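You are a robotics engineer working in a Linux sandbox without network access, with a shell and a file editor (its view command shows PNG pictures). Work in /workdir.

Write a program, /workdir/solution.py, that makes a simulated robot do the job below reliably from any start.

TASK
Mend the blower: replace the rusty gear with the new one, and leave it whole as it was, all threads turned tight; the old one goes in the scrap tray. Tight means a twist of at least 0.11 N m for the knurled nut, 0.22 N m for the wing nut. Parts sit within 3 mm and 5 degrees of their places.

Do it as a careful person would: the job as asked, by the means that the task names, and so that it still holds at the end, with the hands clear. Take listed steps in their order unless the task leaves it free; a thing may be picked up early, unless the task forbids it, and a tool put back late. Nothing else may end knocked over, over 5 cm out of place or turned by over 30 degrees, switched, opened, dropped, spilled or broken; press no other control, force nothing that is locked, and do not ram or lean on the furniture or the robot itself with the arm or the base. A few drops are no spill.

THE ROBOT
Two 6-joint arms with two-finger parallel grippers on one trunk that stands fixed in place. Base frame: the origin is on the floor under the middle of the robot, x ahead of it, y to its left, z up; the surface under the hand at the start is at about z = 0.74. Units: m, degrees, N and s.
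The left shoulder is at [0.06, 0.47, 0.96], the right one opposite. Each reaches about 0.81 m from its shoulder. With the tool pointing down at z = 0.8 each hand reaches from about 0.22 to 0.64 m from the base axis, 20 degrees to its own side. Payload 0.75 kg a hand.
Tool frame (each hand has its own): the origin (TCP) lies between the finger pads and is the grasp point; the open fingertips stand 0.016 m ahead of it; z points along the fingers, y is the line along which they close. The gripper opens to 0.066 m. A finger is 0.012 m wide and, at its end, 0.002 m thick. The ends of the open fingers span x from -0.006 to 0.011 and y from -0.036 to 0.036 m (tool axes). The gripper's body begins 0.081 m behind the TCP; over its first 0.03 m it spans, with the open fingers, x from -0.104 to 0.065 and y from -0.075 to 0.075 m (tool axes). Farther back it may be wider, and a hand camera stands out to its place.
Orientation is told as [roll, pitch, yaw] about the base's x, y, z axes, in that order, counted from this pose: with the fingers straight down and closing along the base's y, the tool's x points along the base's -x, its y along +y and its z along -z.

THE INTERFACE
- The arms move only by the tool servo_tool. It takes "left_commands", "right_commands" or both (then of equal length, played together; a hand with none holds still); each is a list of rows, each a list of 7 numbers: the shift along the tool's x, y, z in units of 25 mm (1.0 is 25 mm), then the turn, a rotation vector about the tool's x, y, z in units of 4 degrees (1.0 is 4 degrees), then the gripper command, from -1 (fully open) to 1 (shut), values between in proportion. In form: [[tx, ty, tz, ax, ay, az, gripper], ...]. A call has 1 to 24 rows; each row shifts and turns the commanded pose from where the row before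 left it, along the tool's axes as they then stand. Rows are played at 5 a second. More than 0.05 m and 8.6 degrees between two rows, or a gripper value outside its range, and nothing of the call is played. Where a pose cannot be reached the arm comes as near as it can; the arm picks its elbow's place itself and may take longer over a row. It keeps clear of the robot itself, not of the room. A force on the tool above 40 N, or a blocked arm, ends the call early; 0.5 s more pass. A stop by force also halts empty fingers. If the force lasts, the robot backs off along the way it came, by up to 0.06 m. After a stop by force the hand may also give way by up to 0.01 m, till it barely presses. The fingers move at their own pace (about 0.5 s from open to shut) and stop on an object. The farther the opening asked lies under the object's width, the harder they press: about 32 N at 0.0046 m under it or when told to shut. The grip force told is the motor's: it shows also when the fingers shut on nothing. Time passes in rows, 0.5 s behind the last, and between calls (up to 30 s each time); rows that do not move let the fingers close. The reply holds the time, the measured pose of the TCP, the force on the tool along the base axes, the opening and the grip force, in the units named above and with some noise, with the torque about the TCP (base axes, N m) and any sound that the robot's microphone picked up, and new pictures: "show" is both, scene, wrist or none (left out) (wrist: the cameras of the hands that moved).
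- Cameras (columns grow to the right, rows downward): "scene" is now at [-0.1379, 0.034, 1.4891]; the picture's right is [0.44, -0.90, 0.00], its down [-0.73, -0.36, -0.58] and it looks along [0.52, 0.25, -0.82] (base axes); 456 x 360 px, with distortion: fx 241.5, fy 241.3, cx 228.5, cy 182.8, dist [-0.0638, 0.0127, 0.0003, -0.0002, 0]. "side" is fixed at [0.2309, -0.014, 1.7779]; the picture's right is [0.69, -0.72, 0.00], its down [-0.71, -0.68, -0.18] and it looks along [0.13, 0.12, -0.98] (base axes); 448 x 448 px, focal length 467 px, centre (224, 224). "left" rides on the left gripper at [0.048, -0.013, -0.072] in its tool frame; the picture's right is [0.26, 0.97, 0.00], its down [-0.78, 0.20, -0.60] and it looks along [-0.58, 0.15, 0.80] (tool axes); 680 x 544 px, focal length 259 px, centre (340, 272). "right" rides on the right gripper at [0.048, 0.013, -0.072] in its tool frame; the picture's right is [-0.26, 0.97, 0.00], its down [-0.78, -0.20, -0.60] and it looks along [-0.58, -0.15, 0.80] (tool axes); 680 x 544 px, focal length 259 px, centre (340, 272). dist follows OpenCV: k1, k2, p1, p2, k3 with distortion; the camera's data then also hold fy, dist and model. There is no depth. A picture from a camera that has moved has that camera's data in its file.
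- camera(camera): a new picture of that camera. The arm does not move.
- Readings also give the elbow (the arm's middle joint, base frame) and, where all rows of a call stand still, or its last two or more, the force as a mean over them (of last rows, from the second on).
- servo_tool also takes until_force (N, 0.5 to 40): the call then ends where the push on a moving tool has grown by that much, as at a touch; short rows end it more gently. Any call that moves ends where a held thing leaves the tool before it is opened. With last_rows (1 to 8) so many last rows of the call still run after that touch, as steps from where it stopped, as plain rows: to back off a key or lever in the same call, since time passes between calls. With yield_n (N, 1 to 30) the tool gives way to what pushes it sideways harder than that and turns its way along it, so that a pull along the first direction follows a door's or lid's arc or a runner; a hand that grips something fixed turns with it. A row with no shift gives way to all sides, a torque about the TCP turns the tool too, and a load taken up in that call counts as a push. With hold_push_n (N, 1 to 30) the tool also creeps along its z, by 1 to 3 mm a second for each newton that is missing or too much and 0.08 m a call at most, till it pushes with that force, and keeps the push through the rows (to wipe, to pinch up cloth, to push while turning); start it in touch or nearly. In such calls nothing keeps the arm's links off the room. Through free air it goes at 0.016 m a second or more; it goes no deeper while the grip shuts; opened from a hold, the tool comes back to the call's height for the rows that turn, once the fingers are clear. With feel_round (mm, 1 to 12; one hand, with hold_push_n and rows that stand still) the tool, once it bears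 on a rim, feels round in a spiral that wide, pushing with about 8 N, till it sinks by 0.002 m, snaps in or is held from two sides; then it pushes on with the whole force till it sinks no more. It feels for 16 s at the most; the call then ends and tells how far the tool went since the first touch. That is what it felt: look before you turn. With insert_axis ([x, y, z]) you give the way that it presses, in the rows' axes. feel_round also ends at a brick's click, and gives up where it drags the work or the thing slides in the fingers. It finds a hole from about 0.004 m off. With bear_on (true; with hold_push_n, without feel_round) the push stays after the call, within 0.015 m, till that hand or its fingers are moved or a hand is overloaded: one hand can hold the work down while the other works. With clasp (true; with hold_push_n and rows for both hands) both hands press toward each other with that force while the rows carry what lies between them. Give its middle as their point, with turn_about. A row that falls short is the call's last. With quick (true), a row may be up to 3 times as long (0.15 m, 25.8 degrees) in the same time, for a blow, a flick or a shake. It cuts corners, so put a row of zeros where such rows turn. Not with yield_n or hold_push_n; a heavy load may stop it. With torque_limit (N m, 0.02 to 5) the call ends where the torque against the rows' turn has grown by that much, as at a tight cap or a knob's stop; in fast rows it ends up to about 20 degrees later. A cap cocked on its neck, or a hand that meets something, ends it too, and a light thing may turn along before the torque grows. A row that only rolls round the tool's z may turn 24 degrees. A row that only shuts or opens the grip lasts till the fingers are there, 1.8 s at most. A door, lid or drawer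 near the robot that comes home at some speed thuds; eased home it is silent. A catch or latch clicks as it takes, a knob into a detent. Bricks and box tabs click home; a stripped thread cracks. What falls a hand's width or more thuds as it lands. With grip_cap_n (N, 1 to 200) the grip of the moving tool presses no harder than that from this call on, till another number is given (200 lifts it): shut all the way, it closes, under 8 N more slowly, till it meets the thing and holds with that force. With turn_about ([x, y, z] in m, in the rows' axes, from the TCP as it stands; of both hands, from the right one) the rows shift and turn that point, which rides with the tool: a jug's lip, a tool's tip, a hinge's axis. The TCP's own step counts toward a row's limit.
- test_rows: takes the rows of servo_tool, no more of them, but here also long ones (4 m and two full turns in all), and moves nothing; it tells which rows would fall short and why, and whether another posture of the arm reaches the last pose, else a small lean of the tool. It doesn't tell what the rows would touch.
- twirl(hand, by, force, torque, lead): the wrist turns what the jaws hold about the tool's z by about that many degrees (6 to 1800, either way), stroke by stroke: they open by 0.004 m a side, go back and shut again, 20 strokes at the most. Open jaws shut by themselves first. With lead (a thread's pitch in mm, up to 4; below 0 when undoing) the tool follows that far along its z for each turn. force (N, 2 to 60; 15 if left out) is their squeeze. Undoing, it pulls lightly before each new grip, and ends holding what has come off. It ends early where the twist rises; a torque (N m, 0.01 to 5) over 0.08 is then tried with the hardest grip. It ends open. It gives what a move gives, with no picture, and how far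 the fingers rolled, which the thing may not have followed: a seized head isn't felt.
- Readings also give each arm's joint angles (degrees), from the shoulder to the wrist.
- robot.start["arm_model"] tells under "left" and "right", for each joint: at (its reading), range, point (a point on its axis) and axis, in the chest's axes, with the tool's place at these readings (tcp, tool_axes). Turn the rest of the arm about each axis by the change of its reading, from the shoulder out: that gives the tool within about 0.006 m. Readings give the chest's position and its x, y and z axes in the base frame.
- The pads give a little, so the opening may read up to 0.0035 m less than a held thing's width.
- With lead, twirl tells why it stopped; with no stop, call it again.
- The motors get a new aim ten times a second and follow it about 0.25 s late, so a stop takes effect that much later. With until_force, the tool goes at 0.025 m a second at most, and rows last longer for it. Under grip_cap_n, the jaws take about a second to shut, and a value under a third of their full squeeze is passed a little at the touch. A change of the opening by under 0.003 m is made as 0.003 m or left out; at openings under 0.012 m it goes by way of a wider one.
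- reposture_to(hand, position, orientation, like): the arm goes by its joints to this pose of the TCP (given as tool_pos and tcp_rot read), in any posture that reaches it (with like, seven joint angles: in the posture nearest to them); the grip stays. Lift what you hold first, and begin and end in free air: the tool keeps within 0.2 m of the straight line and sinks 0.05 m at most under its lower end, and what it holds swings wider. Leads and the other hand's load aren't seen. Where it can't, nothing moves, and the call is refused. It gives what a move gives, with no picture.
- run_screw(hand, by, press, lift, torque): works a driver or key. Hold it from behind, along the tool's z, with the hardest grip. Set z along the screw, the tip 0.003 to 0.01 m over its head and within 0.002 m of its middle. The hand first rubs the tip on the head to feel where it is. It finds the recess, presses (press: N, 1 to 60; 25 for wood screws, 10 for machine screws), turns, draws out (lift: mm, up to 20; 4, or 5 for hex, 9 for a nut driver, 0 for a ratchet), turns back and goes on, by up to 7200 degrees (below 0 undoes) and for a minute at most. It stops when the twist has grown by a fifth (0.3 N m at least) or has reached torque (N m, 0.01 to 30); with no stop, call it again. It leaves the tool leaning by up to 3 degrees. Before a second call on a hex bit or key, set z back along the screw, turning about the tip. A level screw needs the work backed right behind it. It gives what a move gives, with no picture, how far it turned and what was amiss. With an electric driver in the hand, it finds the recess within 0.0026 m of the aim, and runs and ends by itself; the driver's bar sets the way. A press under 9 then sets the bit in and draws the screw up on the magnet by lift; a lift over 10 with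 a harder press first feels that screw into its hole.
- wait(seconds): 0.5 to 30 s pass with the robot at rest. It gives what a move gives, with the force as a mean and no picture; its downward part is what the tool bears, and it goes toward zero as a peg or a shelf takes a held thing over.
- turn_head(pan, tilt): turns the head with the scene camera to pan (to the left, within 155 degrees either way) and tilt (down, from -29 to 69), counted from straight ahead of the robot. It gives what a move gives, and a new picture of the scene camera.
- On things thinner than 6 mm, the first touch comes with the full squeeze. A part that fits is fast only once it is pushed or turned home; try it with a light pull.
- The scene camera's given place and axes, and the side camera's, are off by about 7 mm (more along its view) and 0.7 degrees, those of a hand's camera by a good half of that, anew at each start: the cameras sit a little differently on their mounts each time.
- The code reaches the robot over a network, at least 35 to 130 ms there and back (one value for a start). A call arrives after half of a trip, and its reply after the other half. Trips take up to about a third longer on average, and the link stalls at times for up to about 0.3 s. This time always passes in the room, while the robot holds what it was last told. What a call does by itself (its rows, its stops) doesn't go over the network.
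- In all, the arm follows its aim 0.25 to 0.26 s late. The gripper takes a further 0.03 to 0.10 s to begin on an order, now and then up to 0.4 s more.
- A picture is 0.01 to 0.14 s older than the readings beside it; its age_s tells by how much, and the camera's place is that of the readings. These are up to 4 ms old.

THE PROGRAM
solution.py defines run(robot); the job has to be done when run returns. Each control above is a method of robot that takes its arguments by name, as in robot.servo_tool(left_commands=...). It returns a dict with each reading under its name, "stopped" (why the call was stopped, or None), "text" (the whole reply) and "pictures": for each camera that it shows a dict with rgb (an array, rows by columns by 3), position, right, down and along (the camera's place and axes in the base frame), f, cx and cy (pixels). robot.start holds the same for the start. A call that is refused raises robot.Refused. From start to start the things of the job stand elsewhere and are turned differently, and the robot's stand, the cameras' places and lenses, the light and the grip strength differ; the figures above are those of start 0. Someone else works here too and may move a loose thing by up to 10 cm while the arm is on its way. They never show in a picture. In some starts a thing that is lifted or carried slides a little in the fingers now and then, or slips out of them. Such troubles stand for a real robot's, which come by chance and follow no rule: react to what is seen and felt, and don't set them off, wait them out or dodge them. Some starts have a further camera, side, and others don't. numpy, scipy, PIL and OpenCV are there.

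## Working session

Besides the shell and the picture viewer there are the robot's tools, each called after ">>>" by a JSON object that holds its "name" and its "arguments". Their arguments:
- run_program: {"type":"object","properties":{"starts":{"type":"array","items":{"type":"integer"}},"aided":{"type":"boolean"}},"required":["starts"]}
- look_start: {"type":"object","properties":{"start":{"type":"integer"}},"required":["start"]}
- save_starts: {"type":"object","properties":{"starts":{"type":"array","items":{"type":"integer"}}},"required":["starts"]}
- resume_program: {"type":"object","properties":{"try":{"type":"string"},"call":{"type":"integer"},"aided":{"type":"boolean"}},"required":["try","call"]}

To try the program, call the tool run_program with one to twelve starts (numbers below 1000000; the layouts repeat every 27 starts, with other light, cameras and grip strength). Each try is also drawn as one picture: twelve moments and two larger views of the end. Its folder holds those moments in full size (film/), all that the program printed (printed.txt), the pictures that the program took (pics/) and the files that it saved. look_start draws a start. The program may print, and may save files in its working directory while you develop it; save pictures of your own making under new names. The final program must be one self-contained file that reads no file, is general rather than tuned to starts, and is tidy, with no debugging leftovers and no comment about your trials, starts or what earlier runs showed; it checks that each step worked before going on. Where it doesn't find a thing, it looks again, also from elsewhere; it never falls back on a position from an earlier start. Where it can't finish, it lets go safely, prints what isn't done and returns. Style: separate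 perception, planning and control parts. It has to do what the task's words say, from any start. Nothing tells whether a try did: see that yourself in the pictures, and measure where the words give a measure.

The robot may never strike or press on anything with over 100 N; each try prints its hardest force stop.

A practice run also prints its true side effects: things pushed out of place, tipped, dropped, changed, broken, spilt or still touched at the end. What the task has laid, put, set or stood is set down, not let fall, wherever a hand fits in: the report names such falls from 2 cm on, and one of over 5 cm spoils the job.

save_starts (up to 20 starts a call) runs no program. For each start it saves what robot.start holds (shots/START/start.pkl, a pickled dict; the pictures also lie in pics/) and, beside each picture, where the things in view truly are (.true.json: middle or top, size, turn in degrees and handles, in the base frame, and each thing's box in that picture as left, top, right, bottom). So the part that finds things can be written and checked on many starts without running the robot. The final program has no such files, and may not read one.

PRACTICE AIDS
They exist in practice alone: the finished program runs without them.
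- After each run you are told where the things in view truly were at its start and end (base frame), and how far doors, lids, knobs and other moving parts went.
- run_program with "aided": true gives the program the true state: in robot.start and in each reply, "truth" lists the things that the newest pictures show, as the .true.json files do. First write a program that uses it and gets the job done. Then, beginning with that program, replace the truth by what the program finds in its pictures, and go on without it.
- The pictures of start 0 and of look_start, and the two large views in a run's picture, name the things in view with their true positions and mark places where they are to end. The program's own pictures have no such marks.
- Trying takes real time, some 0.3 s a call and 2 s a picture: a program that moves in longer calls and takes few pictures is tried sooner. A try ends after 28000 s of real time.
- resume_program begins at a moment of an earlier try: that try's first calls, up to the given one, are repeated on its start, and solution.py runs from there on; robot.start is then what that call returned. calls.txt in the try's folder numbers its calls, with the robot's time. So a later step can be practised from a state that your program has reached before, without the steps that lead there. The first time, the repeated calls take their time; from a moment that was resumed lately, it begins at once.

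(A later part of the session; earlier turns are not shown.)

```bash
cd /workdir; cat src/00_head.py src/10_shape.py src/15_parts.py
```

```text
"""Mend the forge blower: strip it down, swap the rusty gear for the new one and build it up again.

Lengths are in millimetres and angles in degrees; a pose is a 4 x 4 matrix.
The parts of this file: geometry, shapes, perception, planning, control, and the job itself.
"""
import math
from collections import namedtuple
from functools import partial

import cv2
import numpy as np
from scipy.ndimage import distance_transform_edt
from scipy.spatial import ConvexHull
from scipy.spatial.transform import Rotation


# ======================================================================================
# Geometry
# ======================================================================================

UP = np.array([0.0, 0.0, 1.0])
TOOL_DOWN = np.diag([-1.0, 1.0, -1.0])


def pose(position=(0, 0, 0), rotation=None):
    out = np.eye(4)
    out[:3, 3] = position
    if rotation is not None:
        out[:3, :3] = rotation
    return out


def turn(vector):
    return Rotation.from_rotvec(np.asarray(vector, float), degrees=True).as_matrix()


def turn_vector(rotation):
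    return Rotation.from_matrix(rotation[:3, :3]).as_rotvec(degrees=True)


def upright(x, y, z, yaw=0.0):
    return pose((x, y, z), turn((0, 0, yaw)))


def inverse(frame):
    return pose(-frame[:3, :3].T @ frame[:3, 3], frame[:3, :3].T)


def apply(frame, points):
    return np.asarray(points, float) @ frame[:3, :3].T + frame[:3, 3]


def nudged(frame, step):
    """The frame shifted by step[:3] and turned about its own origin by step[3:], in its parent's axes."""
    return pose(frame[:3, 3] + step[:3], turn(step[3:]) @ frame[:3, :3])


def difference(frame, reference):
    """The step that nudges the reference into the frame."""
    return np.r_[frame[:3, 3] - reference[:3, 3], turn_vector(frame[:3, :3] @ reference[:3, :3].T)]


def yaw_of(frame):
    return math.degrees(math.atan2(frame[1, 0] - frame[0, 1], frame[0, 0] + frame[1, 1]))


def tool_at(position, heading):
    """The pose of a tool that points straight down."""
    return pose(position, turn((0, 0, heading)) @ TOOL_DOWN)


def heading_of(tool):
    return yaw_of(tool[:3, :3] @ TOOL_DOWN)


def raised(frame, height):
    return pose(frame[:3, 3] + UP * height, frame[:3, :3])


def tilt_of(frame):
    return math.degrees(math.acos(np.clip(frame[2, 2], -1, 1)))


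def wrap(angle, period=360.0):
    return (angle + period / 2) % period - period / 2


def unit(vectors):
    vectors = np.asarray(vectors, float)
    return vectors / np.maximum(np.linalg.norm(vectors, axis=-1, keepdims=True), 1e-12)


def norm(vector):
    return float(np.linalg.norm(vector))


def ring(radius, count, centre=(0, 0), start=0.0):
    angles = np.radians(start + np.arange(count) * 360.0 / count)
    return np.c_[np.cos(angles), np.sin(angles)] * radius + centre


def rectangle(x0, x1, y0, y1):
    return np.array([[x0, y0], [x1, y0], [x1, y1], [x0, y1]], float)


def at_height(outline, z):
    return np.c_[outline, np.full(len(outline), float(z))]


# ======================================================================================
# Shapes
# ======================================================================================

# How each material looks beside the wooden table top: the shift of its hue, as log(red / green) and
# log(blue / green), how far that may stray, and its least and greatest relative brightness.
TABLE_HUE = (0.15, -0.29)
MATERIALS = {
    'table': (0.0, 0.0, 0.08, 0.3, 1.6), 'green': (-0.39, 0.13, 0.12, 0.15, 1.4),
    'label': (0.03, -0.34, 0.13, 0.4, 1.8), 'bolt': (-0.10, 0.21, 0.13, 0.15, 2.0),
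    'steel': (-0.14, 0.26, 0.10, 0.15, 2.5), 'iron': (-0.15, 0.29, 0.10, 0.05, 1.0),
    'brass': (0.05, -0.46, 0.17, 0.15, 2.8), 'rust': (0.13, 0.08, 0.12, 0.15, 1.2),
    'handle': (0.27, -0.2, 0.15, 0.2, 1.8), 'red': (0.75, 0.3, 0.25, 0.2, 1.6),
    'paper': (-0.11, 0.18, 0.07, 1.3, 4.0), 'finger': (-0.15, 0.26, 0.12, 0.01, 0.45),
    'mirror': (-0.08, 0.06, 1.0, 0.15, 1.3), 'hole': (0.0, 0.0, 9.0, 0.01, 9.0), 'unknown': (0.0, 0.0, 9.0, 0.01, 9.0),
}
MATERIAL = {name: index for index, name in enumerate(MATERIALS)}
LOOKS = np.array(list(MATERIALS.values()))


class Shape:
    """A rigid body: convex solids, which hide things, and the edges that show in a picture."""

    def __init__(self):
        self.solids, self.cones = [], []
        self.corners, self.points, self.steps = np.zeros((3, 0, 3))

    def solid(self, corners, material):
        corners = np.asarray(corners, float)
        planes = np.unique(ConvexHull(corners).equations.round(6), axis=0)
        centre = corners.mean(axis=0)
        radius = np.linalg.norm(corners - centre, axis=1).max()
        self.solids.append((planes, MATERIAL[material], centre, radius))
        if material != 'unknown':
            self.corners = np.vstack([self.corners, corners])

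    def line(self, start, end, spacing=1.2):
        start, end = np.asarray(start, float), np.asarray(end, float)
        count = max(1, int(norm(end - start) / spacing + 0.37))
        step = (end - start) / count
        self.points = np.vstack([self.points, start + np.outer(np.arange(count) + 0.5, step)])
        self.steps = np.vstack([self.steps, np.tile(step, (count, 1))])

    def loop(self, corners, spacing=1.2):
        for start, end in zip(corners, np.roll(corners, -1, axis=0)):
            self.line(start, end, spacing)

    def circle(self, radius, z, centre=(0, 0)):
        count = 180 if radius > 40 else 72 if radius > 7 else 24
        self.points = np.vstack([self.points, at_height(ring(radius, count, centre), z)])
        self.steps = np.vstack([self.steps, at_height(ring(radius * 2 * math.pi / count, count, start=90), 0)])

    def prism(self, outline, z0, z1, material, edges=True, spacing=1.2):
        low, high = at_height(outline, z0), at_height(outline, z1)
        self.solid(np.vstack([low, high]), material)
        if edges:
            self.loop(high, spacing)
        if edges and z1 - z0 > 1:
            self.loop(low, spacing)
            for start, end in zip(low, high):
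                self.line(start, end, spacing)

    def lathe(self, profile, material, centre=(0, 0), edges=True):
        """A body of revolution about a vertical axis; the profile lists (radius, z) from the bottom up."""
        for (r0, z0), (r1, z1) in zip(profile, profile[1:]):
            if z1 > z0:
                sides = 48 if r0 > 40 else 24 if r0 > 7 else 12
                self.solid(np.vstack([at_height(ring(r0, sides, centre), z0),
                                      at_height(ring(r1, sides, centre), z1)]), material)
                if edges:
                    self.cones.append((*centre, r0, z0, r1, z1))
        for radius, z in profile if edges else ():
            self.circle(radius, z, centre)

    def hole(self, radius, z, centre=(0, 0), material='hole'):
        """A round patch on a level face: the mouth of a hole, or a face that looks unlike the body's sides."""
        lift = 0.05 if material == 'hole' else 0.02
        self.prism(ring(radius, 24, centre), z - 0.1, z + lift, material, edges=False)
        self.circle(radius, z, centre)

    def cog(self, teeth, z0, z1, material, module=1.5):
        root, tip = module * (teeth / 2 - 1.25), module * (teeth / 2 + 1)
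        tooth = np.array([[root - 0.1, -0.97 * module], [tip, -0.36 * module], [tip, 0.36 * module], [root - 0.1, 0.97 * module]])
        self.lathe([(root, z0), (root, z1)], material, edges=False)
        outline = []
        for angle in np.arange(teeth) * 360 / teeth:
            outline.extend(turned := tooth @ turn((0, 0, angle))[:2, :2].T)
            self.prism(turned, z0, z1, material, edges=False)
        self.loop(at_height(outline, z1), 1.5)

    def edges(self, eye):
        """Points on the edges and the steps along them, with the outlines of the cones as seen from the eye."""
        points, steps = [self.points], [self.steps]
        for x, y, r0, z0, r1, z1 in self.cones:
            radius = r0 + (r1 - r0) * (eye[2] - z0) / (z1 - z0)
            spread = math.acos(np.clip(radius / max(math.hypot(eye[0] - x, eye[1] - y), 1e-6), -1, 1))
            count = max(1, int((z1 - z0) / 1.2 + 0.37))
            for side in (-spread, spread):
                angle = math.atan2(eye[1] - y, eye[0] - x) + side
                out = np.array([math.cos(angle), math.sin(angle)])
                step = np.r_[out * (r1 - r0), z1 - z0] / count
                points.append(np.r_[out * r0 + (x, y), z0] + np.outer(np.arange(count) + 0.5, step))
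                steps.append(np.tile(step * (0.05 < spread < math.pi - 0.05), (count, 1)))
        return np.vstack(points), np.vstack(steps)


def cast(bodies, eye, directions):
    """Follows rays into (shape, pose) bodies; gives the distance, material and normal of each first hit."""
    distance = np.full(len(directions), np.inf)
    material = np.full(len(directions), MATERIAL['table'])
    normal = np.tile(UP, (len(directions), 1))
    for shape, frame in bodies:
        origin, rays = apply(inverse(frame), eye), directions @ frame[:3, :3]
        for planes, kind, centre, radius in shape.solids:
            offset = centre - origin
            near = np.flatnonzero(offset @ offset - (rays @ offset) ** 2 < radius ** 2)
            if not len(near):
                continue
            slope = rays[near] @ planes[:, :3].T
            crossing = -(planes[:, :3] @ origin + planes[:, 3]) / np.where(np.abs(slope) < 1e-9, 1e-9, slope)
            entries = np.where(slope <= -1e-9, crossing, -np.inf)
            enter, leave = entries.max(axis=1), np.where(slope > -1e-9, crossing, np.inf).min(axis=1)
            hit = (enter < leave) & (enter > 0) & (enter < distance[near])
            distance[near[hit]], material[near[hit]] = enter[hit], kind
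            normal[near[hit]] = planes[entries[hit].argmax(axis=1), :3] @ frame[:3, :3].T
    return distance, material, normal


TABLE_TOP = 740.0
POST_X, GEAR_X, FAN_X, STUD_XS, BRIDGE_X = -40.0, 0.5, 39.5, (-86.0, 70.0), -8.0
HANDLE_TOP, POST_TOP, SQUARE_TOP, HUB_TOP, STUD_TOP, PIN_TOP = 178.0, 140.2, 129.6, 118.0, 104.0, 93.0
THREAD_PITCH = 1.25


def finger_outline(opening, length=1.0):
    """The tapering ends of both fingers in the tool's frame; length is the share of the taper to model."""
    shape = Shape()
    for side in (-1, 1):
        mirror, apart = np.array([1, side, 1]), np.array([0, opening / 2, 0])
        tip = (at_height(rectangle(-2.0, 7.9, 0.0, 1.9), FINGERTIP) + apart) * mirror
        root = (np.array([[-19.7, 4.8, -35], [18.4, 5.9, -35], [18.4, 23.4, -35], [-19.7, 23.4, -35]]) + apart) * mirror
        root = tip + (root - tip) * length
        rest = [(x, y, z) for x, z in ((24, -38), (24, -64), (-30, -64), (-21, -38)) for y in (5, 28)]
        shape.solid(np.vstack([tip, root]), 'finger')
        shape.solid(np.vstack([root, (rest + apart) * mirror]), 'unknown')
        shape.loop(tip, 1.0)
        for start, end in zip(tip[::2], root[::2]):
            shape.line(start, start + 0.8 * (end - start), 1.0)
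    return shape


def finger_screen(side):
    """What one finger hides, with a small margin, from its inner face outward."""
    shape, mirror = Shape(), np.array([1, side, 1])
    waist = [(-21, 4.3, -35), (19, 5.2, -35), (19.5, 24.5, -35), (-21, 24.5, -35)]
    root = [(x, y, z) for x, z in ((24, -45), (24, -56), (19.5, -62), (19.5, -80), (-30, -60), (-30, -80))
            for y in (5.5, 27)]
    shape.solid(np.vstack([at_height(rectangle(-2.4, 8.3, -0.2, 2.2), FINGERTIP + 0.3), waist]) * mirror, 'unknown')
    shape.solid(np.vstack([waist, root]) * mirror, 'unknown')
    return shape


def housing_shape():
    shape = Shape()
    shape.lathe([(97, 0), (101, 4), (101, 22), (106, 22), (106, 28), (101, 28), (101, 46), (97, 50)], 'green')
    for centre in ring(88, 8, start=22):
        shape.prism(ring(4.6, 6, centre, 30), 50, 53, 'bolt')
    shape.prism(rectangle(-35, 35, -72, -48), 50, 50.3, 'label')
    shape.solid([(x, 60 + y, 26 + z) for x in (40, 146) for y, z in ring(25, 12)], 'green')
    for x in STUD_XS:
        shape.lathe([(8, 50), (8, 86)], 'iron', (x, 0))
    for x, top in [(POST_X, POST_TOP), (GEAR_X, PIN_TOP), (FAN_X, PIN_TOP)] + [(x, STUD_TOP) for x in STUD_XS]:
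        shape.lathe([(4, 50), (4, top - 1), (3, top)], 'mirror', (x, 0), False)
        shape.hole(3, top, (x, 0), 'steel')
    shape.lathe([(8.5, 50), (8.5, 62)], 'unknown', (POST_X, 0), False)
    shape.lathe([(14, 52), (14, 60)], 'unknown', (FAN_X, 0), False)
    return shape


def gear_shape(material):
    shape = Shape()
    shape.cog(36, 0, 8, material)
    shape.lathe([(12, 8), (12, 18)], 'unknown', edges=False)
    shape.lathe([(7.8, 18), (7.8, 33)], material)
    shape.hole(4.3, 33)
    return shape


def wheel_shape():
    shape = Shape()
    shape.cog(40, 0, 8, 'iron')
    shape.lathe([(12, 8), (12, 56)], 'iron')
    shape.prism(rectangle(-7.85, 7.85, -7.85, 7.85), 56, 67.6, 'steel')
    shape.hole(4.7, 67.6)
    return shape


def bridge_shape():
    shape = Shape()
    shape.prism(rectangle(-92, 92, -19, 19), 0, 8, 'green')
    for x in (POST_X, GEAR_X, FAN_X, *STUD_XS):
        shape.hole(12.55 if x == POST_X else 4.55, 8, (x - BRIDGE_X, 0))
    return shape


def wing_nut_shape():
    shape = Shape()
    shape.lathe([(9.4, 0), (7.85, 11.7)], 'mirror')
    shape.hole(7.85, 11.7, material='steel')
    shape.hole(4.35, 11.7)
    ear = np.array([(7.5, 11.2), (13, 22.6), (17.7, 24.2), (21.8, 21.5), (22.4, 16.4), (17.8, 8), (8, 2)])
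    for side in (-1, 1):
        faces = np.array([[(side * x, y, z) for x, z in ear] for y in (-1.8, 1.8)])
        shape.solid(faces.reshape(-1, 3), 'mirror')
        shape.solid(faces[:, :5].reshape(-1, 3) * (1, 0.97, 1) + (0, 0, 0.1), 'steel')
        for face in faces:
            for start, end in zip(face, face[1:]):
                shape.line(start, end)
    return shape


def crank_shape():
    shape = Shape()
    shape.prism(rectangle(-15.8, 15.8, -15.8, 15.8), 0, 11.6, 'iron')
    shape.prism(rectangle(-8.9, 8.9, -8.9, 8.9), 11.5, 11.65, 'hole')
    shape.prism(rectangle(15.8, 88, -7.85, 7.85), 0, 8, 'iron')
    shape.lathe([(7.8, 8), (11.5, 38), (10.5, 54), (6, 58)], 'handle', (78.5, 0))
    return shape


def knurled_nut_shape():
    shape = Shape()
    shape.lathe([(13.6, 0), (15, 3.4), (15, 13), (13.3, 17)], 'brass')
    return shape


def tray_shape():
    shape = Shape()
    shape.prism(rectangle(-70, 70, -50, 50), 0, TRAY_FLOOR, 'red')
    for wall in ((-70, -67, -50, 50), (67, 70, -50, 50), (-70, 70, -50, -47), (-70, 70, 47, 50)):
        shape.prism(rectangle(*wall), TRAY_FLOOR, 28, 'red', edges=False)
    shape.loop(at_height(rectangle(-70, 70, -50, 50), 28), 2.5)
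    return shape


def backdrop_shape():
    shape = Shape()
    shape.prism(rectangle(-600, 600, -600, 600), 200, 210, 'hole', edges=False)
    return shape


FINGERTIP, FULL_OPENING, TRAY_FLOOR = 16.0, 66.0, 4.0
FINGER_SCREENS = {side: finger_screen(side) for side in (-1, 1)}
HOUSING, BACKDROP = housing_shape(), backdrop_shape()
```

```bash
cd /workdir; cat src/20_percept.py
```

```text
# ======================================================================================
# Perception
# ======================================================================================

def tones_of(colours):
    """The two hue figures and the log brightness of colours."""
    logs = np.log(np.asarray(colours, np.float32) + 6.0)
    brightness = np.log(np.mean(colours, axis=-1) + 1.0)
    return np.stack([logs[..., 0] - logs[..., 1], logs[..., 2] - logs[..., 1], brightness], axis=-1)


def table_tones(rgb):
    """How the table top looks in this picture; all other colours are judged against it."""
    tones = tones_of(cv2.blur(rgb, (5, 5))[::5, ::5]).reshape(-1, 3)
    tones, middle = tones[tones[:, 2] > math.log(35)], np.r_[TABLE_HUE, math.log(100)]
    for radius in (0.14, 0.11, 0.08, 0.06, 0.05):
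        near = np.linalg.norm(tones[:, :2] - middle[:2], axis=1) < radius
        if near.sum() > 60:
            middle = np.median(tones[near], axis=0)
    return middle


class Picture:
    """A picture with its lens; points are given in the camera's frame (right, down, along)."""

    def __init__(self, data):
        self.rgb = np.asarray(data['rgb'])[..., :3].astype(np.float32)
        self.focal = np.array([data['f'], data.get('fy', data['f'])], float)
        self.centre = np.array([data['cx'], data['cy']], float) - 0.5
        self.radial = np.asarray(data.get('dist', np.zeros(5)), float)[:2]
        axes = Rotation.from_matrix(np.array([data['right'], data['down'], data['along']], float).T)
        self.told = pose(np.asarray(data['position'], float) * 1000, axes.as_matrix())
        self.table, self.maps, self.blanked = table_tones(self.rgb), {}, False

    def project(self, points):
        flat = points[..., :2] / np.maximum(points[..., 2:], 1e-3)
        if self.radial.any():
            square = np.minimum((flat ** 2).sum(axis=-1, keepdims=True), 2.5)
            flat = flat * (1 + self.radial[0] * square + self.radial[1] * square ** 2)
        return flat * self.focal + self.centre

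    def rays(self, pixels):
        seen = flat = (np.asarray(pixels, float) - self.centre) / self.focal
        for _ in range(6 if self.radial.any() else 0):
            square = (flat ** 2).sum(axis=-1, keepdims=True)
            flat = seen / (1 + self.radial[0] * square + self.radial[1] * square ** 2)
        return unit(np.concatenate([flat, np.ones_like(flat[..., :1])], axis=-1))

    def inside(self, pixels, margin=0):
        height, width = self.rgb.shape[:2]
        return ((pixels >= margin) & (pixels <= np.array([width, height]) - 1 - margin)).all(axis=-1)

    def sample(self, pixels, image=None):
        """Values of the image at a two-dimensional array of pixels."""
        pixels = pixels.astype(np.float32)
        return cv2.remap(self.rgb if image is None else image, pixels[..., 0], pixels[..., 1],
                         cv2.INTER_LINEAR, borderMode=cv2.BORDER_REPLICATE)

    def likeness(self, colours, material):
        """From 0 to 1: how well colours suit a material."""
        look, tones = LOOKS[material], tones_of(colours) - self.table
        stray = ((tones[..., :2] - look[..., :2]) ** 2).sum(axis=-1) / look[..., 2] ** 2
        excess = tones[..., 2] - np.clip(tones[..., 2], np.log(look[..., 3]), np.log(look[..., 4]))
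        return np.exp(-0.5 * (stray + (excess / 0.2) ** 2))

    def blank(self, bodies):
        """Leaves out of later matches what these bodies cover."""
        height, width = self.rgb.shape[:2]
        grid = np.stack(np.meshgrid(np.arange(2, width, 5), np.arange(2, height, 5)), axis=-1)
        covered = np.isfinite(cast(bodies, np.zeros(3), self.rays(grid.reshape(-1, 2)))[0])
        covered = cv2.dilate(covered.reshape(grid.shape[:2]).astype(np.uint8), np.ones((3, 3)))
        self.blanked, self.maps = cv2.resize(covered, (width, height), interpolation=cv2.INTER_NEAREST) > 0, {}

    def shows(self, material, points, beyond=0.15):
        """The likeness to a material at the places where points appear; beyond, where they do not."""
        if material not in self.maps:
            likeness = self.likeness(cv2.GaussianBlur(self.rgb, (0, 0), 0.8), material)
            self.maps[material] = np.where(self.blanked, beyond, likeness)
        pixels = self.project(points)
        inside = self.inside(pixels) & (points[..., 2] > 5)
        column, row = np.moveaxis((pixels * inside[..., None]).round().astype(int), -1, 0)
        return np.where(inside, self.maps[material][row, column], beyond)


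EDGE_VARIANCE = 6.0
Edges = namedtuple('Edges', 'index points pixels normals weights sides')
Fit = namedtuple('Fit', 'pose information support length')


def visible_edges(picture, shape, frame, others):
    """The edges of a shape that should show clearly, with the materials to both sides of each."""
    eye = np.zeros(3)
    points, steps = shape.edges(inverse(frame)[:3, 3])
    ahead = apply(frame, points)
    pixels = picture.project(ahead)
    along = picture.project(apply(frame, points + steps / 2)) - picture.project(apply(frame, points - steps / 2))
    length = np.linalg.norm(along, axis=1)
    index = np.flatnonzero((ahead[:, 2] > 10) & picture.inside(pixels, 4) & (length > 0.15))
    bodies = [(shape, frame)] + list(others)
    distance = cast(bodies, eye, unit(ahead[index]))[0]
    index = index[distance > np.linalg.norm(ahead[index], axis=1) - 0.6]
    normals = unit(along[index])[:, ::-1] * (1, -1)
    across = pixels[index, None] + normals[:, None] * np.array([-3.0, -1.0, 1.0, 3.0])[:, None]
    _, material, facing = cast(bodies, eye, picture.rays(across.reshape(-1, 2)))
    material, facing = material.reshape(-1, 4), facing.reshape(-1, 4, 3)
    change = np.where(material[:, 1:] != material[:, :-1], 1.0,
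                      0.4 * ((facing[:, 1:] * facing[:, :-1]).sum(axis=2) < 0.8))
    weights = change[:, 1] * (1 - 0.7 * change[:, 0]) * (1 - 0.7 * change[:, 2]) * np.minimum(length[index], 4)
    weights[(material == MATERIAL['unknown']).any(axis=1)] = 0
    keep = weights > 0
    index = index[keep]
    return Edges(index, points[index], pixels[index], normals[keep], weights[keep], material[keep, 1:3])


def find_edges(picture, edges, pixels, span):
    """Searches across each edge for the colour step that suits it; gives its offset and a confidence."""
    reach = int(2 * span) + 6
    offsets = np.arange(-reach, reach + 1) * 0.5
    line = pixels[:, None] + edges.normals[:, None] * offsets[:, None]
    aside = (edges.normals[:, ::-1] * (0.8, -0.8))[:, None]
    profile = (picture.sample(line - aside) + picture.sample(line) + picture.sample(line + aside)) / 3
    slope = cv2.filter2D(profile, -1, np.array([[-0.5, -1, -0.9, 0, 0.9, 1, 0.5]], np.float32) / 4.4)
    strength = np.linalg.norm(slope, axis=2)
    middle, before, after = strength[:, 5:-5], strength[:, 4:-6], strength[:, 6:-4]
    low, high = profile[:, 1:-9], profile[:, 9:-1]
    suits = (picture.likeness(low, edges.sides[:, :1]) + 0.1) * (picture.likeness(high, edges.sides[:, 1:]) + 0.1)
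    contrast = middle / (4 + 0.06 * (low + high).mean(axis=2))
    score = ((middle >= before) & (middle > after)) * suits * contrast ** 2 / (0.3 + contrast ** 2)
    best = (score * np.sqrt(contrast) * np.exp(-0.7 * (offsets[5:-5] / span) ** 2)).argmax(axis=1)
    pick = np.arange(len(best)), best
    bend = np.minimum(before[pick] + after[pick] - 2 * middle[pick], -1e-6)
    fine = np.clip(0.5 * (before[pick] - after[pick]) / bend, -0.5, 0.5)
    return offsets[5:-5][best] + 0.5 * fine, np.minimum(score[pick], 1.0)


def edge_slopes(picture, edges, frame):
    """How far each edge moves across itself in the picture for each component of a nudge."""
    ahead = apply(frame, edges.points)
    flat = edges.normals * picture.focal
    shift = np.c_[flat, -(flat * ahead[:, :2]).sum(axis=1) / ahead[:, 2]] / ahead[:, 2:]
    return np.c_[shift, np.radians(np.cross(ahead - frame[:3, 3], shift))]


def fit_shape(picture, shape, frame, prior, others=(), riders=(), spans=(6, 4, 2.5, 2), centre=None):
    """Moves a shape (its pose in the camera's frame) until its edges lie on those of the picture.

    prior is the 6 x 6 information on a nudge away from centre. others hide it, as do riders, which move with it.
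    """
    centre = frame if centre is None else centre
    information, support, length, edges, seen_at = np.zeros((6, 6)), 0.0, 0.0, None, None
    for span in spans:
        if edges is None or np.abs(picture.project(apply(frame, edges.points)) - edges.pixels).max() > 1.5:
            edges = visible_edges(picture, shape, frame, list(others) + [(s, frame @ f) for s, f in riders])
        if len(edges.index) < 8:
            return Fit(frame, np.zeros((6, 6)), 0.0, 0.0)
        seen_at = picture.project(apply(frame, edges.points))
        offsets, confidence = find_edges(picture, edges, seen_at, span)
        for scale in np.array([0.6, 0.4, 0.3, 0.22, 0.22]) * span:
            miss = offsets - ((picture.project(apply(frame, edges.points)) - seen_at) * edges.normals).sum(axis=1)
            weights = edges.weights * confidence / (1 + (miss / scale) ** 2) ** 2 / EDGE_VARIANCE
            slopes = edge_slopes(picture, edges, frame)
            information = slopes.T @ (slopes * weights[:, None])
            pull = slopes.T @ (weights * miss) - prior @ difference(frame, centre)
            frame = nudged(frame, np.linalg.solve(information + prior * (1 + scale ** 2), pull))
        length = float((edges.weights * (confidence > 0.15) * (np.abs(miss) < 0.9)).sum())
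        support = length / edges.weights.sum()
    return Fit(frame, information, support, length)


def spread(shift, angle, axes=np.eye(3)):
    """The information of independent errors along and about the given axes."""
    sigma = np.r_[np.broadcast_to(shift, 3), np.broadcast_to(angle, 3)]
    both = np.kron(np.eye(2), axes[:3, :3])
    return both @ np.diag(sigma ** -2.0) @ both.T


def stencil(picture, bodies, others, cells=40):
    """Points on the bodies and just round them, each with a material and a weight for or against it."""
    corners = np.vstack([apply(frame, shape.corners) for shape, frame in bodies])
    pixels = picture.project(corners[corners[:, 2] > 5]) if (corners[:, 2] > 5).any() else np.zeros((1, 2))
    low, high = np.clip([pixels.min(axis=0), pixels.max(axis=0)], 0, picture.rgb.shape[1::-1])
    step = max(math.sqrt(np.prod(high - low)) / cells, 0.7)
    grid = np.stack(np.meshgrid(*[np.arange(a - 3 * step, b + 3 * step, step) for a, b in zip(low, high)]), axis=-1)
    rays = picture.rays(grid.reshape(-1, 2))
    distance, material, _ = cast(bodies, np.zeros(3), rays)
    own = np.isfinite(distance)
    if not own.any():
        return np.zeros((0, 3)), np.zeros(0, int), np.zeros(0)
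    gap, nearest = distance_transform_edt(~own.reshape(grid.shape[:2]), return_indices=True)
    nearest = np.ravel_multi_index(nearest, grid.shape[:2]).ravel()
    distance, material = distance[nearest], material[nearest]
    cover, covering, _ = cast(others, np.zeros(3), rays)
    keep = (gap.ravel() < 3.1) & (cover > distance) & (LOOKS[material, 2] < 1) & (own | (covering != material))
    keep &= picture.inside(grid.reshape(-1, 2))
    weights = np.zeros(len(rays))
    for kind in np.unique(material[keep & own]):
        group = keep & own & (material == kind)
        weights[group] = group.sum() ** -0.5
    weights /= max(weights.sum(), 1e-9)
    weights[keep & ~own] = -0.8 / max((keep & ~own).sum(), 1)
    return rays[keep] * distance[keep, None], material[keep], weights[keep]


def best_match(picture, bodies, others, frames, shifts, cells=40):
    """Tries the bodies (placed in each frame) at all shifts; gives the best score, up to 1, and its frame."""
    def scores(points, material, weights, offsets):
        return sum(picture.shows(kind, points[material == kind] + offsets[:, None]) @ weights[material == kind]
                   for kind in np.unique(material))

    best = (-1.0, frames[0])
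    for frame in frames:
        sample = stencil(picture, [(shape, frame @ place) for shape, place in bodies], others, cells)
        if len(sample[0]) < 20:
            continue
        tried = shifts
        if len(shifts) > 300:
            some = np.arange(0, len(sample[0]), 7)
            tried = shifts[np.argsort(-scores(*(column[some] for column in sample), shifts))[:150]]
        values = scores(*sample, tried)
        if values.max() > best[0]:
            best = (float(values.max()), pose(frame[:3, 3] + tried[values.argmax()], frame[:3, :3]))
    return best


def lattice(reach, step):
    """Points at regular steps within the given reach along each axis."""
    axes = [np.arange(-(extent // step), extent // step + 1) * step for extent in reach]
    return np.stack(np.meshgrid(*axes), axis=-1).reshape(-1, len(reach))
```

```bash
cd /workdir; cat src/30_kin.py src/35_world.py src/40_plan.py
```

```text
class Chain:
    """An arm's six joints as the robot's model tells them."""

    JOINTS = [0, 1, 3, 4, 5, 6]

    def __init__(self, start, side):
        model, chest = start['arm_model'][side], np.asarray(start['chest position'], float)
        self.zero = np.array(model['at'], float)[self.JOINTS]
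        self.limits = np.array(model['range'], float)[self.JOINTS]
        self.points = (np.array(model['point'], float)[self.JOINTS] + chest) * 1000
        self.axes = unit(np.array(model['axis'], float)[self.JOINTS])
        self.crosses = np.array([np.cross(np.eye(3), axis) for axis in self.axes])
        self.tool = pose((np.asarray(model['tcp']) + chest) * 1000,
                         Rotation.from_matrix(np.array(model['tool_axes']).T).as_matrix())
        self.shoulder, self.roll_sign = self.points[1], np.sign(self.axes[5] @ self.tool[:3, 2])
        self.wrist = apply(inverse(self.tool), self.points[4])
        self.span = norm(self.points[2] - self.shoulder) + norm(self.points[4] - self.points[2])

    def motion(self, joints, tip=np.eye(4)):
        """The pose of the tool (or of a tip that rides on it), and the nudge that a degree of each joint gives it."""
        frame, axes, points = np.eye(4), [], []
        for axis, point, cross, angle in zip(self.axes, self.points, self.crosses, np.radians(joints - self.zero)):
            axes.append(frame[:3, :3] @ axis)
            points.append(apply(frame, point))
            rotation = np.eye(3) + math.sin(angle) * cross + (1 - math.cos(angle)) * cross @ cross
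            frame = frame @ pose(point - rotation @ point, rotation)
        frame = frame @ self.tool @ tip
        return frame, np.vstack([np.radians(np.cross(axes, frame[:3, 3] - points)).T, np.transpose(axes)])

    def forward(self, joints):
        return self.motion(joints)[0]

    def solve(self, target, seed):
        joints = np.array(seed, float)
        for _ in range(40):
            frame, slopes = self.motion(joints)
            step = np.linalg.solve(slopes.T @ slopes + 1e-4 * np.eye(6), slopes.T @ difference(target, frame))
            joints += step * min(1.0, 15 / max(np.abs(step).max(), 1e-9))
            if np.abs(step).max() < 1e-3:
                break
        return joints

    def bearing(self, points):
        offset = np.asarray(points)[..., :2] - self.shoulder[:2]
        return np.degrees(np.arctan2(offset[..., 1], offset[..., 0]))

    def distance(self, points):
        return np.linalg.norm(np.asarray(points)[..., :2] - self.shoulder[:2], axis=-1)

    def swivel(self, tool):
        """About how far the wrist is rolled at this pose, counter-clockwise from above."""
        return wrap(heading_of(tool) - self.bearing(tool[:3, 3]))

    def reachable(self, tool, tip=np.eye(4)):
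        """The pose, leaned about its tip as little as keeps the elbow a little bent."""
        axis = unit(np.cross(tool[:3, 3] - self.shoulder, UP))
        for angle in np.arange(0, 50, 0.2):
            leaning = nudged(tool @ tip, np.r_[0, 0, 0, axis * angle]) @ inverse(tip)
            if norm(apply(leaning, self.wrist) - self.shoulder) <= self.span - 16:
                break
        return leaning


class Calibration:
    """Learns from sightings of the housing where an arm's tool and camera truly are (a Kalman filter)."""

    OFFSET, SAG, LOCAL, MOUNT, HOUSING = slice(0, 6), slice(6, 8), slice(8, 14), slice(14, 20), slice(20, 26)
    LOCAL_SPREAD = np.array([0.1, 0.12, 0.15, 0.25, 0.25, 0.25])

    def __init__(self, chain, mount, housing):
        self.chain, self.told_mount, self.first_housing = chain, mount, housing
        self.state, self.last_joints = np.zeros(26), None
        self.covariance = np.diag(np.r_[1.5, 1.5, 1.5, 4, 3, 3, 0.7, 0.7, self.LOCAL_SPREAD,
                                        4, 4, 4, 0.4, 0.4, 0.4, 30, 30, 1, 0.02, 0.02, 8] ** 2)

    @property
    def mount(self):
        return nudged(self.told_mount, self.state[self.MOUNT])

    @property
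    def housing(self):
        return nudged(self.first_housing, self.state[self.HOUSING])

    def offsets(self, joints, state=None):
        state = self.state if state is None else state
        upper, fore = math.sin(math.radians(joints[1] + 11)), math.cos(math.radians(joints[1] + joints[2] - 90))
        offsets = state[self.OFFSET] + state[self.LOCAL]
        offsets[1:3] += state[self.SAG] * (0.6 * upper + 0.5 * fore - 0.7, fore - 1.0)
        return offsets

    def tool(self, joints, state=None):
        return self.chain.forward(joints + self.offsets(joints, state))

    def joints_for(self, tool, seed):
        true_joints = self.chain.solve(tool, seed + self.offsets(seed))
        return true_joints - self.offsets(true_joints - self.offsets(seed))

    def housing_in_camera(self, joints, state):
        camera = self.tool(joints, state) @ nudged(self.told_mount, state[self.MOUNT])
        return inverse(camera) @ nudged(self.first_housing, state[self.HOUSING])

    def slopes(self, predict, state):
        here = predict(state)
        return here, np.array([difference(predict(state + step), here) for step in np.eye(26) * 0.01]).T * 100

    def moved_to(self, joints):
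        """Forgets the errors that belong to the posture just left."""
        if self.last_joints is not None:
            kept = np.ones(26)
            kept[self.LOCAL] = math.exp(-norm((joints - self.last_joints) / (25, 25, 40, 30, 30, 120)) - 0.03)
            self.state *= kept
            self.covariance *= np.outer(kept, kept)
            self.covariance[self.LOCAL, self.LOCAL] += np.diag(self.LOCAL_SPREAD ** 2 * (1 - kept[self.LOCAL] ** 2))
        self.last_joints = joints

    def doubted(self, doubt):
        """The covariance if the housing may have slid by so many millimetres."""
        return self.covariance + np.diag(np.r_[np.zeros(20), doubt, doubt, 0, 0, 0, doubt / 2] ** 2)

    def expect_housing(self, joints, doubt):
        """Where the housing should appear from these joint readings, and the covariance of that."""
        expected, slopes = self.slopes(lambda state: self.housing_in_camera(joints, state), self.state)
        return expected, slopes @ self.doubted(doubt) @ slopes.T

    def update(self, predict, fit):
        state, prior = self.state, np.linalg.inv(self.covariance)
        for _ in range(3):
            expected, slopes = self.slopes(predict, state)
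            information = prior + slopes.T @ fit.information @ slopes
            pull = slopes.T @ fit.information @ difference(fit.pose, expected) - prior @ (state - self.state)
            state = state + np.linalg.solve(information, pull)
        self.state, self.covariance = state, np.linalg.inv(information)

    def saw_housing(self, joints, fit, doubt):
        self.covariance = self.doubted(doubt)
        self.update(lambda state: self.housing_in_camera(joints, state), fit)

    def saw_fingers(self, fit):
        self.update(lambda state: inverse(nudged(self.told_mount, state[self.MOUNT])), fit)


# How high on a part's axis the tool's origin goes, the opening that holds it, and the opening to come with.
Grip = namedtuple('Grip', 'z width gap')


class Part:
    """A thing of the job. Its place is in the tool's frame while held, in the housing's while mounted,
    and else in the base frame; None until it has been seen. Its gates are the heights at which it meets a
    pin on its way down to its seat, and it looks the same after a turn by its period (0: by any angle).
    A nut has the twist (N m) that counts as tight, and the angle by which it has been unwound."""

    def __init__(self, name, shape, grip=None, seat=None, gates=(), period=0, teeth=0, tight=0.0):
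        self.name, self.shape, self.grip, self.seat, self.gates = name, shape, grip, seat, gates
        self.period, self.teeth, self.tight, self.unwound = period, teeth, tight, 0.0
        self.place, self.mounted, self.holder = seat, seat is not None, None
        self.radius = np.linalg.norm(shape.corners[:, :2], axis=1).max()

    def frame(self, calibration):
        """Its pose in the base frame."""
        if self.holder:
            return self.holder.tool @ self.place
        return calibration.housing @ self.place if self.mounted else self.place


def job_parts():
    gear_grip, gear_seat = Grip(36.5, 15, 30), upright(GEAR_X, 0, 52)
    parts = {
        'knurl': Part('knurled nut', knurled_nut_shape(), Grip(19, 28.7, 42), upright(POST_X, 0, 131), [POST_TOP],
                      tight=0.11),
        'crank': Part('crank', crank_shape(), Grip(18, 31.4, 42), upright(POST_X, 0, HUB_TOP, -90),
                      [POST_TOP, SQUARE_TOP], 360),
        'bridge': Part('gear bridge', bridge_shape(), Grip(17.3, 37.4, 54), upright(BRIDGE_X, 0, 86),
                       [POST_TOP, SQUARE_TOP, HUB_TOP, STUD_TOP, PIN_TOP], 360),
        'wheel': Part('crank wheel', wheel_shape(), Grip(62, 23.4, 40), upright(POST_X, 0, 62), [POST_TOP], 90, 40),
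        'rusty': Part('rusty gear', gear_shape('rust'), gear_grip, gear_seat, [PIN_TOP], teeth=36),
        'new': Part('new gear', gear_shape('brass'), gear_grip, gear_seat, [PIN_TOP], teeth=36),
        'tray': Part('scrap tray', tray_shape(), period=180),
    }
    for key, x in zip(('inner', 'outer'), STUD_XS):
        parts[key] = Part(f'{key} wing nut', wing_nut_shape(), Grip(19.5, 16.7, 30), upright(x, 0, 94), [STUD_TOP], 180,
                          tight=0.22)
    parts['new'].place, parts['new'].mounted = None, False
    return parts


class View:
    """A hand camera's picture, with the poses (in the camera's frame) at which things should appear."""

    def __init__(self, arm, picture, parts):
        self.arm, self.picture, self.parts = arm, picture, parts
        self.joints, self.opening, self.calibration = arm.joints, arm.opening, arm.calibration

    @property
    def tool(self):
        return inverse(self.calibration.mount)

    @property
    def base(self):
        return self.tool @ inverse(self.calibration.tool(self.joints))

    @property
    def housing(self):
        return self.base @ self.calibration.housing

    def carrier(self, part):
        return self.tool if part.holder else self.housing if part.mounted else self.base

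    def carried(self):
        fingers = [(FINGER_SCREENS[side], self.tool @ pose((0, side * self.opening / 2, 0))) for side in (-1, 1)]
        return fingers + [(part.shape, self.tool @ part.place) for part in self.parts if part.holder is self.arm]

    def around(self, but=None):
        """Everything that is known, but for one part."""
        resting = [(part.shape, self.carrier(part) @ part.place) for part in self.parts
                   if not part.holder and part.place is not None]
        return [(shape, frame) for shape, frame in [(HOUSING, self.housing)] + resting + self.carried()
                if but is None or shape is not but.shape]

    def sight_fingers(self):
        """Learns how the camera sits on the gripper."""
        told = inverse(self.calibration.told_mount)
        _, guess = best_match(self.picture, [(finger_outline(self.opening, 0.35), np.eye(4))], [], [told],
                              lattice((12, 12, 14), 1), 70)
        fit = fit_shape(self.picture, finger_outline(self.opening), guess, spread(4, 0.3),
                        [(BACKDROP, np.eye(4))], centre=told)
        if fit.support > 0.85:
            self.calibration.saw_fingers(fit)
        return fit.support > 0.85

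    def fit_housing(self, doubt):
        expected, covariance = self.calibration.expect_housing(self.joints, doubt)
        riders = [(part.shape, part.place) for part in self.parts if part.mounted]
        guess, error = expected, math.sqrt(np.trace(covariance[:3, :3]))
        if error > 8:
            swing, reach = (48, (130, 130, 0)) if doubt > 30 else (16, (60, 60, 24))
            _, guess = best_match(self.picture, [(HOUSING, np.eye(4))] + riders, self.carried(),
                                  [expected @ upright(0, 0, 0, yaw) for yaw in range(-swing, swing + 1, 4)],
                                  lattice(reach, 3) @ expected[:3, :3].T)
        spans = (8, 6, 4, 3, 2.5, 2) if error > 2 else (4, 2.5, 2)
        return fit_shape(self.picture, HOUSING, guess, np.linalg.inv(4 * covariance), self.carried(), riders,
                         spans, expected)

    def sight_housing(self):
        """Learns from the housing's edges where it and the camera are, allowing that it may have been moved."""
        self.calibration.moved_to(self.joints)
        best, best_doubt = None, None
        for doubt in (0.1, 3, 15, 50):
            fit = self.fit_housing(doubt)
            if best is None or fit.support > best.support + 0.06:
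                best, best_doubt = fit, doubt
            if best.support > 0.76:
                break
        if best.support > 0.62:
            self.calibration.saw_housing(self.joints, best, best_doubt)
        return best.support > 0.62

    def fit_part(self, part, guess, prior):
        others = self.around(part) + [(BACKDROP, np.eye(4))] * bool(part.holder)
        phases = lattice([part.period / 2 or 120 / part.teeth], 120 / part.teeth)[:, 0] if part.teeth else [0]
        return max((fit_shape(self.picture, part.shape, guess @ upright(0, 0, 0, phase), prior, others, spans=(5, 3, 2, 2))
                    for phase in phases), key=lambda fit: fit.length)

    def match(self, part, frames, shifts):
        return best_match(self.picture, [(part.shape, np.eye(4))], self.around(part), frames, shifts)

    def sight(self, part, shift, angle, reach=(0, 0, 0), turns=((0, 0, 0),)):
        """Finds a part near its place. It is tried within reach and at the turns, all in its own axes, and
        then fitted, with shift and angle as the errors to expect."""
        guesses = [self.carrier(part) @ part.place]
        if any(reach) or len(turns) > 1:
            pivot = pose((0, 0, part.grip.z - 10)) if part.grip else np.eye(4)
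            frames = [guesses[0] @ pivot @ pose(rotation=turn(vector)) @ inverse(pivot) for vector in turns]
            matched = self.match(part, frames, lattice(reach, max(1.0, max(reach) / 16)) @ guesses[0][:3, :3].T)[1]
            guesses += [matched @ pose(slide) for slide in lattice((reach[0] * (part.period == 360), 0, 0), 4)]
        fit = max((self.fit_part(part, guess, spread(shift, angle, guess)) for guess in guesses),
                  key=lambda fit: fit.length * fit.support)
        colour = self.match(part, [fit.pose], np.zeros((1, 3)))[0]
        found = fit.length > 25 and min(fit.support, colour) > 0.25 and fit.support + colour > 0.85
        if found:
            part.place = inverse(self.carrier(part)) @ fit.pose
        return found

    def sight_held(self, part):
        """Learns how a part sits in the fingers, also after it has slid or swung."""
        swings = [part.place[1, :3] * angle for angle in range(-40, 41, 5)]
        return self.sight(part, 1.5, 2.5) or self.sight(part, 1.5, 2.5, (8, 8, 8), swings)

    def sight_loose(self, part, reach=14):
        turns = [(0, 0, angle) for angle in (range(-12, 13, 3) if part.period > 90 else [0])]
        found = self.sight(part, (2, 2, 2.5), (0.6, 0.6, 4), (reach, reach, 4), turns)
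        if found:
            part.place = upright(*part.place[:3, 3], yaw_of(part.place))
        return found

    def search(self, part, centre, reach):
        """Looks all over the table round a place; the part takes the best match's place if that is good."""
        self.picture.blank(self.around(part))
        base, step = self.base, np.clip(part.radius / 11, 2, 5)
        yaws = np.arange(0, part.period, 12) if part.period > 90 else [0]
        score, frame = best_match(self.picture, [(part.shape, np.eye(4))], [],
                                  [base @ upright(*centre[:2], TABLE_TOP, yaw) for yaw in yaws],
                                  lattice((reach, reach, 0), step) @ base[:3, :3].T)
        self.picture.blank([])
        if score > 0.4:
            part.place = inverse(base) @ frame
        return score > 0.4


def spot(picture, bodies, period, step, known=()):
    """A rough pose on the table of these bodies, from the head camera, apart from known ones; None if not seen."""
    camera = inverse(picture.told)
    picture.blank([(shape, camera @ frame) for shape, frame in known])
    frames = [camera @ upright(420, 0, TABLE_TOP, yaw) for yaw in range(0, period or 1, 12)]
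    score, frame = best_match(picture, bodies, [], frames, lattice((250, 650, 0), step) @ camera[:3, :3].T)
    return picture.told @ frame if score > 0.3 else None


class TableMap:
    """Where the table has been seen to be bare, and where the standing leaflet covers it."""

    STEP, CORNER = 10.0, np.array([150.0, -800.0])

    def __init__(self):
        self.bare, self.leaflet = np.zeros((2, 70, 161), bool)
        self.points = at_height(np.argwhere(~self.bare) * self.STEP + self.CORNER, TABLE_TOP)

    def update(self, view):
        ahead = apply(view.base, self.points)
        pixels = view.picture.project(ahead)
        seen = (ahead[:, 2] > 20) & view.picture.inside(pixels, 3) & (pixels[:, 1] < 0.75 * len(view.picture.rgb))
        seen[seen] = np.isinf(cast(view.around(), np.zeros(3), unit(ahead[seen]))[0])
        seen = cv2.erode(seen.reshape(self.bare.shape).astype(np.uint8), np.ones((3, 3))) > 0
        for cells, material, least in ((self.bare, 'table', 0.25), (self.leaflet, 'paper', 0.6)):
            likeness = view.picture.shows(MATERIAL[material], ahead).reshape(cells.shape).astype(np.float32)
            cells[seen] = cv2.medianBlur(likeness, 3)[seen] > least

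    def leaflet_points(self):
        return np.vstack([self.points[self.leaflet.ravel()] + UP * height for height in (80, 160)])

    def cells(self, points):
        index = ((points[..., :2] - self.CORNER) / self.STEP).round().astype(int)
        return tuple(np.moveaxis(np.clip(index, 0, np.array(self.bare.shape) - 1), -1, 0))

    def room(self, obstacles):
        """For each cell, the distance to the nearest obstacle point or unknown ground."""
        free = np.pad(self.bare[1:-1, 1:-1], 1)
        free[self.cells(obstacles)] = False
        return distance_transform_edt(free) * self.STEP


# ======================================================================================
# Planning
# ======================================================================================

SWIVEL_LIMIT = 170.0
UPRIGHT_REACH, FAR_REACH, DECK_EDGE = 595.0, 650.0, 200.0
SEARCH_OFFSETS = np.vstack([(0, 0), ring(0.6, 4), ring(1.0, 4, start=45)])


def choose_arm(arms, housing, part):
    """The arm that does a part: the one nearest to the blower, unless the part's seat is too far for it."""
    main = min(arms, key=lambda arm: arm.chain.distance(housing[:3, 3]))
    if part.seat is None and part.place is None:
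        return main
    point = part.place[:3, 3] if part.seat is None else apply(housing, part.seat[:3, 3])
    return min(arms, key=lambda arm: max(arm.chain.distance(point), UPRIGHT_REACH) - 10 * (arm is main))


def lies_in_tray(part, tray):
    return bool((np.abs(apply(inverse(tray.place), part.place[:3, 3])[:2]) < (45, 25)).all())


def obstacle_points(calibration, parts, table, but=None):
    bodies = [(HOUSING, calibration.housing)] + [(part.shape, part.frame(calibration)) for part in parts
                                                 if part is not but and part.place is not None and not part.holder]
    return np.vstack([apply(frame, np.vstack([shape.points[::3], shape.corners[::3]])) for shape, frame in bodies]
                     + [table.leaflet_points()])


def clearance(tool, gap, obstacles):
    """The least distance between the gripper and the obstacle points, but for those on the tool's axis."""
    half = gap / 2
    boxes = np.array([[(-8, half, 0), (12, half + 9, 16)], [(-14, half, -17), (15, half + 16, 0)],
                      [(-21, half + 2, -35), (20, half + 24, -17)], [(-30, half + 5, -81), (24, half + 28, -35)],
                      [(24, 0, -110), (75, 40, -58)], [(-104, 0, -250), (65, 75, -81)]])
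    points = apply(inverse(tool), obstacles)
    points = points[(points[:, 2] < 10) & (np.abs(np.linalg.norm(points[:, :2], axis=1) - 100) < 86)]
    points[:, 1] = np.abs(points[:, 1])
    outside = np.maximum(np.maximum(boxes[:, 0] - points[:, None], points[:, None] - boxes[:, 1]), 0)
    return float(np.linalg.norm(outside, axis=2).min(initial=100))


def merit(arm, tool, gap, obstacles):
    """How well a pose suits an arm: room round the gripper, little rolling, and level jaws where it must lean."""
    swivel, leaning = arm.chain.swivel(tool), arm.chain.reachable(tool)
    slant = math.degrees(math.asin(abs(leaning[2, 1])))
    return min(clearance(leaning, gap, obstacles), 20) - 0.015 * abs(swivel - arm.swivel) - slant \
        - 100 * (abs(swivel) > SWIVEL_LIMIT - 6)


def grip_pose(part, frame, heading):
    """The tool's pose for gripping a part that lies at this pose; flat sides set the heading up to a half turn."""
    if part.period >= 180:
        heading += wrap(yaw_of(frame) - heading, 180)
    return tool_at(apply(frame, (0, 0, part.grip.z)), heading)


def choose_grip(arm, part, obstacles):
    """The heading to grip a part with, such that it can also be put on its seat."""
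    frame, seat = part.frame(arm.calibration), arm.calibration.housing @ part.seat

    def worth(angle):
        value = merit(arm, grip_pose(part, frame, yaw_of(frame) + angle), part.grip.gap, obstacles)
        if part.period == 360:
            at_seat = arm.chain.swivel(grip_pose(part, seat, yaw_of(seat) + angle))
            value -= 100 * (abs(at_seat) > SWIVEL_LIMIT - 6)
        return value

    return yaw_of(frame) + max(range(0, 360, 180 if part.period >= 180 else 15), key=worth)


def choose_yaw(arm, part, frame, obstacles):
    """Of the poses that equal this one for the held part, the one that suits the arm best."""
    frames = [frame @ upright(0, 0, 0, yaw) for yaw in range(0, 360, part.period or 15)]
    return max(frames, key=lambda option: merit(arm, option @ inverse(part.place), part.grip.gap, obstacles))


def footprint(part):
    """A row of points along a part and the radius round them that covers it."""
    corners = part.shape.corners
    radius = np.abs(corners[:, 1]).max()
    low, high = corners[:, 0].min() + radius, corners[:, 0].max() - radius
    return np.linspace(low, high, 2 + int(max(high - low, 0) / 15)), radius


def spare_room(table, room, part, positions, yaws):
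    """The gap that would be left round the part at each of these places on the table."""
    spine, radius = footprint(part)
    along = np.stack([np.cos(np.radians(yaws)), np.sin(np.radians(yaws))], axis=-1)
    return room[table.cells(positions[:, None, :2] + spine[:, None] * along[:, None])].min(axis=1) - radius


def choose_parking(arm, taker, part, table, obstacles):
    """A pose on the bare table for the held part, from where the taker (an arm) can pick it up again."""
    room = table.room(obstacles)
    spots = table.points[(room.ravel() > 20) & (table.points[:, 0] > DECK_EDGE + 100)]
    seat = apply(arm.calibration.housing, part.seat[:3, 3])
    cost = np.linalg.norm(spots[:, :2] - seat[:2], axis=1) / 100
    for chain in (arm.chain, taker.chain):
        distance = chain.distance(spots)
        cost += np.maximum(np.abs(distance - 390) - 70, 0) / 80 + np.maximum(distance - 580, 0) / 8
    options = []
    for swivel in range(-120, 121, 30):
        yaws = arm.chain.bearing(spots) + swivel + yaw_of(part.frame(arm.calibration)) - heading_of(arm.tool)
        spare = spare_room(table, room, part, spots, yaws)
        slant = np.maximum(arm.chain.distance(spots) - 580, 0) * abs(math.sin(math.radians(swivel)))
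        total = cost + np.maximum(45 - spare, 0) / 5 + abs(swivel - arm.swivel) / 200 + slant / 10
        options += zip(total[spare > 12], spots[spare > 12], yaws[spare > 12])
    for _, spot, yaw in sorted(options, key=lambda option: option[0])[:1500]:
        frame = upright(*spot, yaw)
        if clearance(arm.chain.reachable(frame @ inverse(part.place)), part.grip.gap, obstacles) > 15:
            return frame
    return None


def lookouts(chain):
    """Poses from which a hand camera sees the arm's side of the table."""
    side = np.sign(chain.shoulder[1])
    return [tool_at((x, side * y, 1050), side * heading)
            for x, y, heading in ((300, 420, 0), (300, 200, -10), (400, 400, -80), (400, 300, 80), (450, 560, -60))]


def vantage(chain, point, height, swivel=0.0):
    """A pose at that height from which the hand camera sees a point, as near over it as the arm easily gets."""
    bearing, distance = chain.bearing(point), np.clip(chain.distance(point) - 20, 240, 560 - 0.3 * height)
    position = chain.shoulder[:2] + distance * np.array([math.cos(math.radians(bearing)), math.sin(math.radians(bearing))])
    return tool_at((*position, TABLE_TOP + height), bearing + swivel)


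def shows_well(tool, point):
    """Whether a point lies in the hand camera's picture and not behind a finger."""
    x, y, z = apply(inverse(tool), point)
    return -0.45 * z < x < 0.45 * z and (abs(y) < 0.2 * z or x > 0.05 * z)
```

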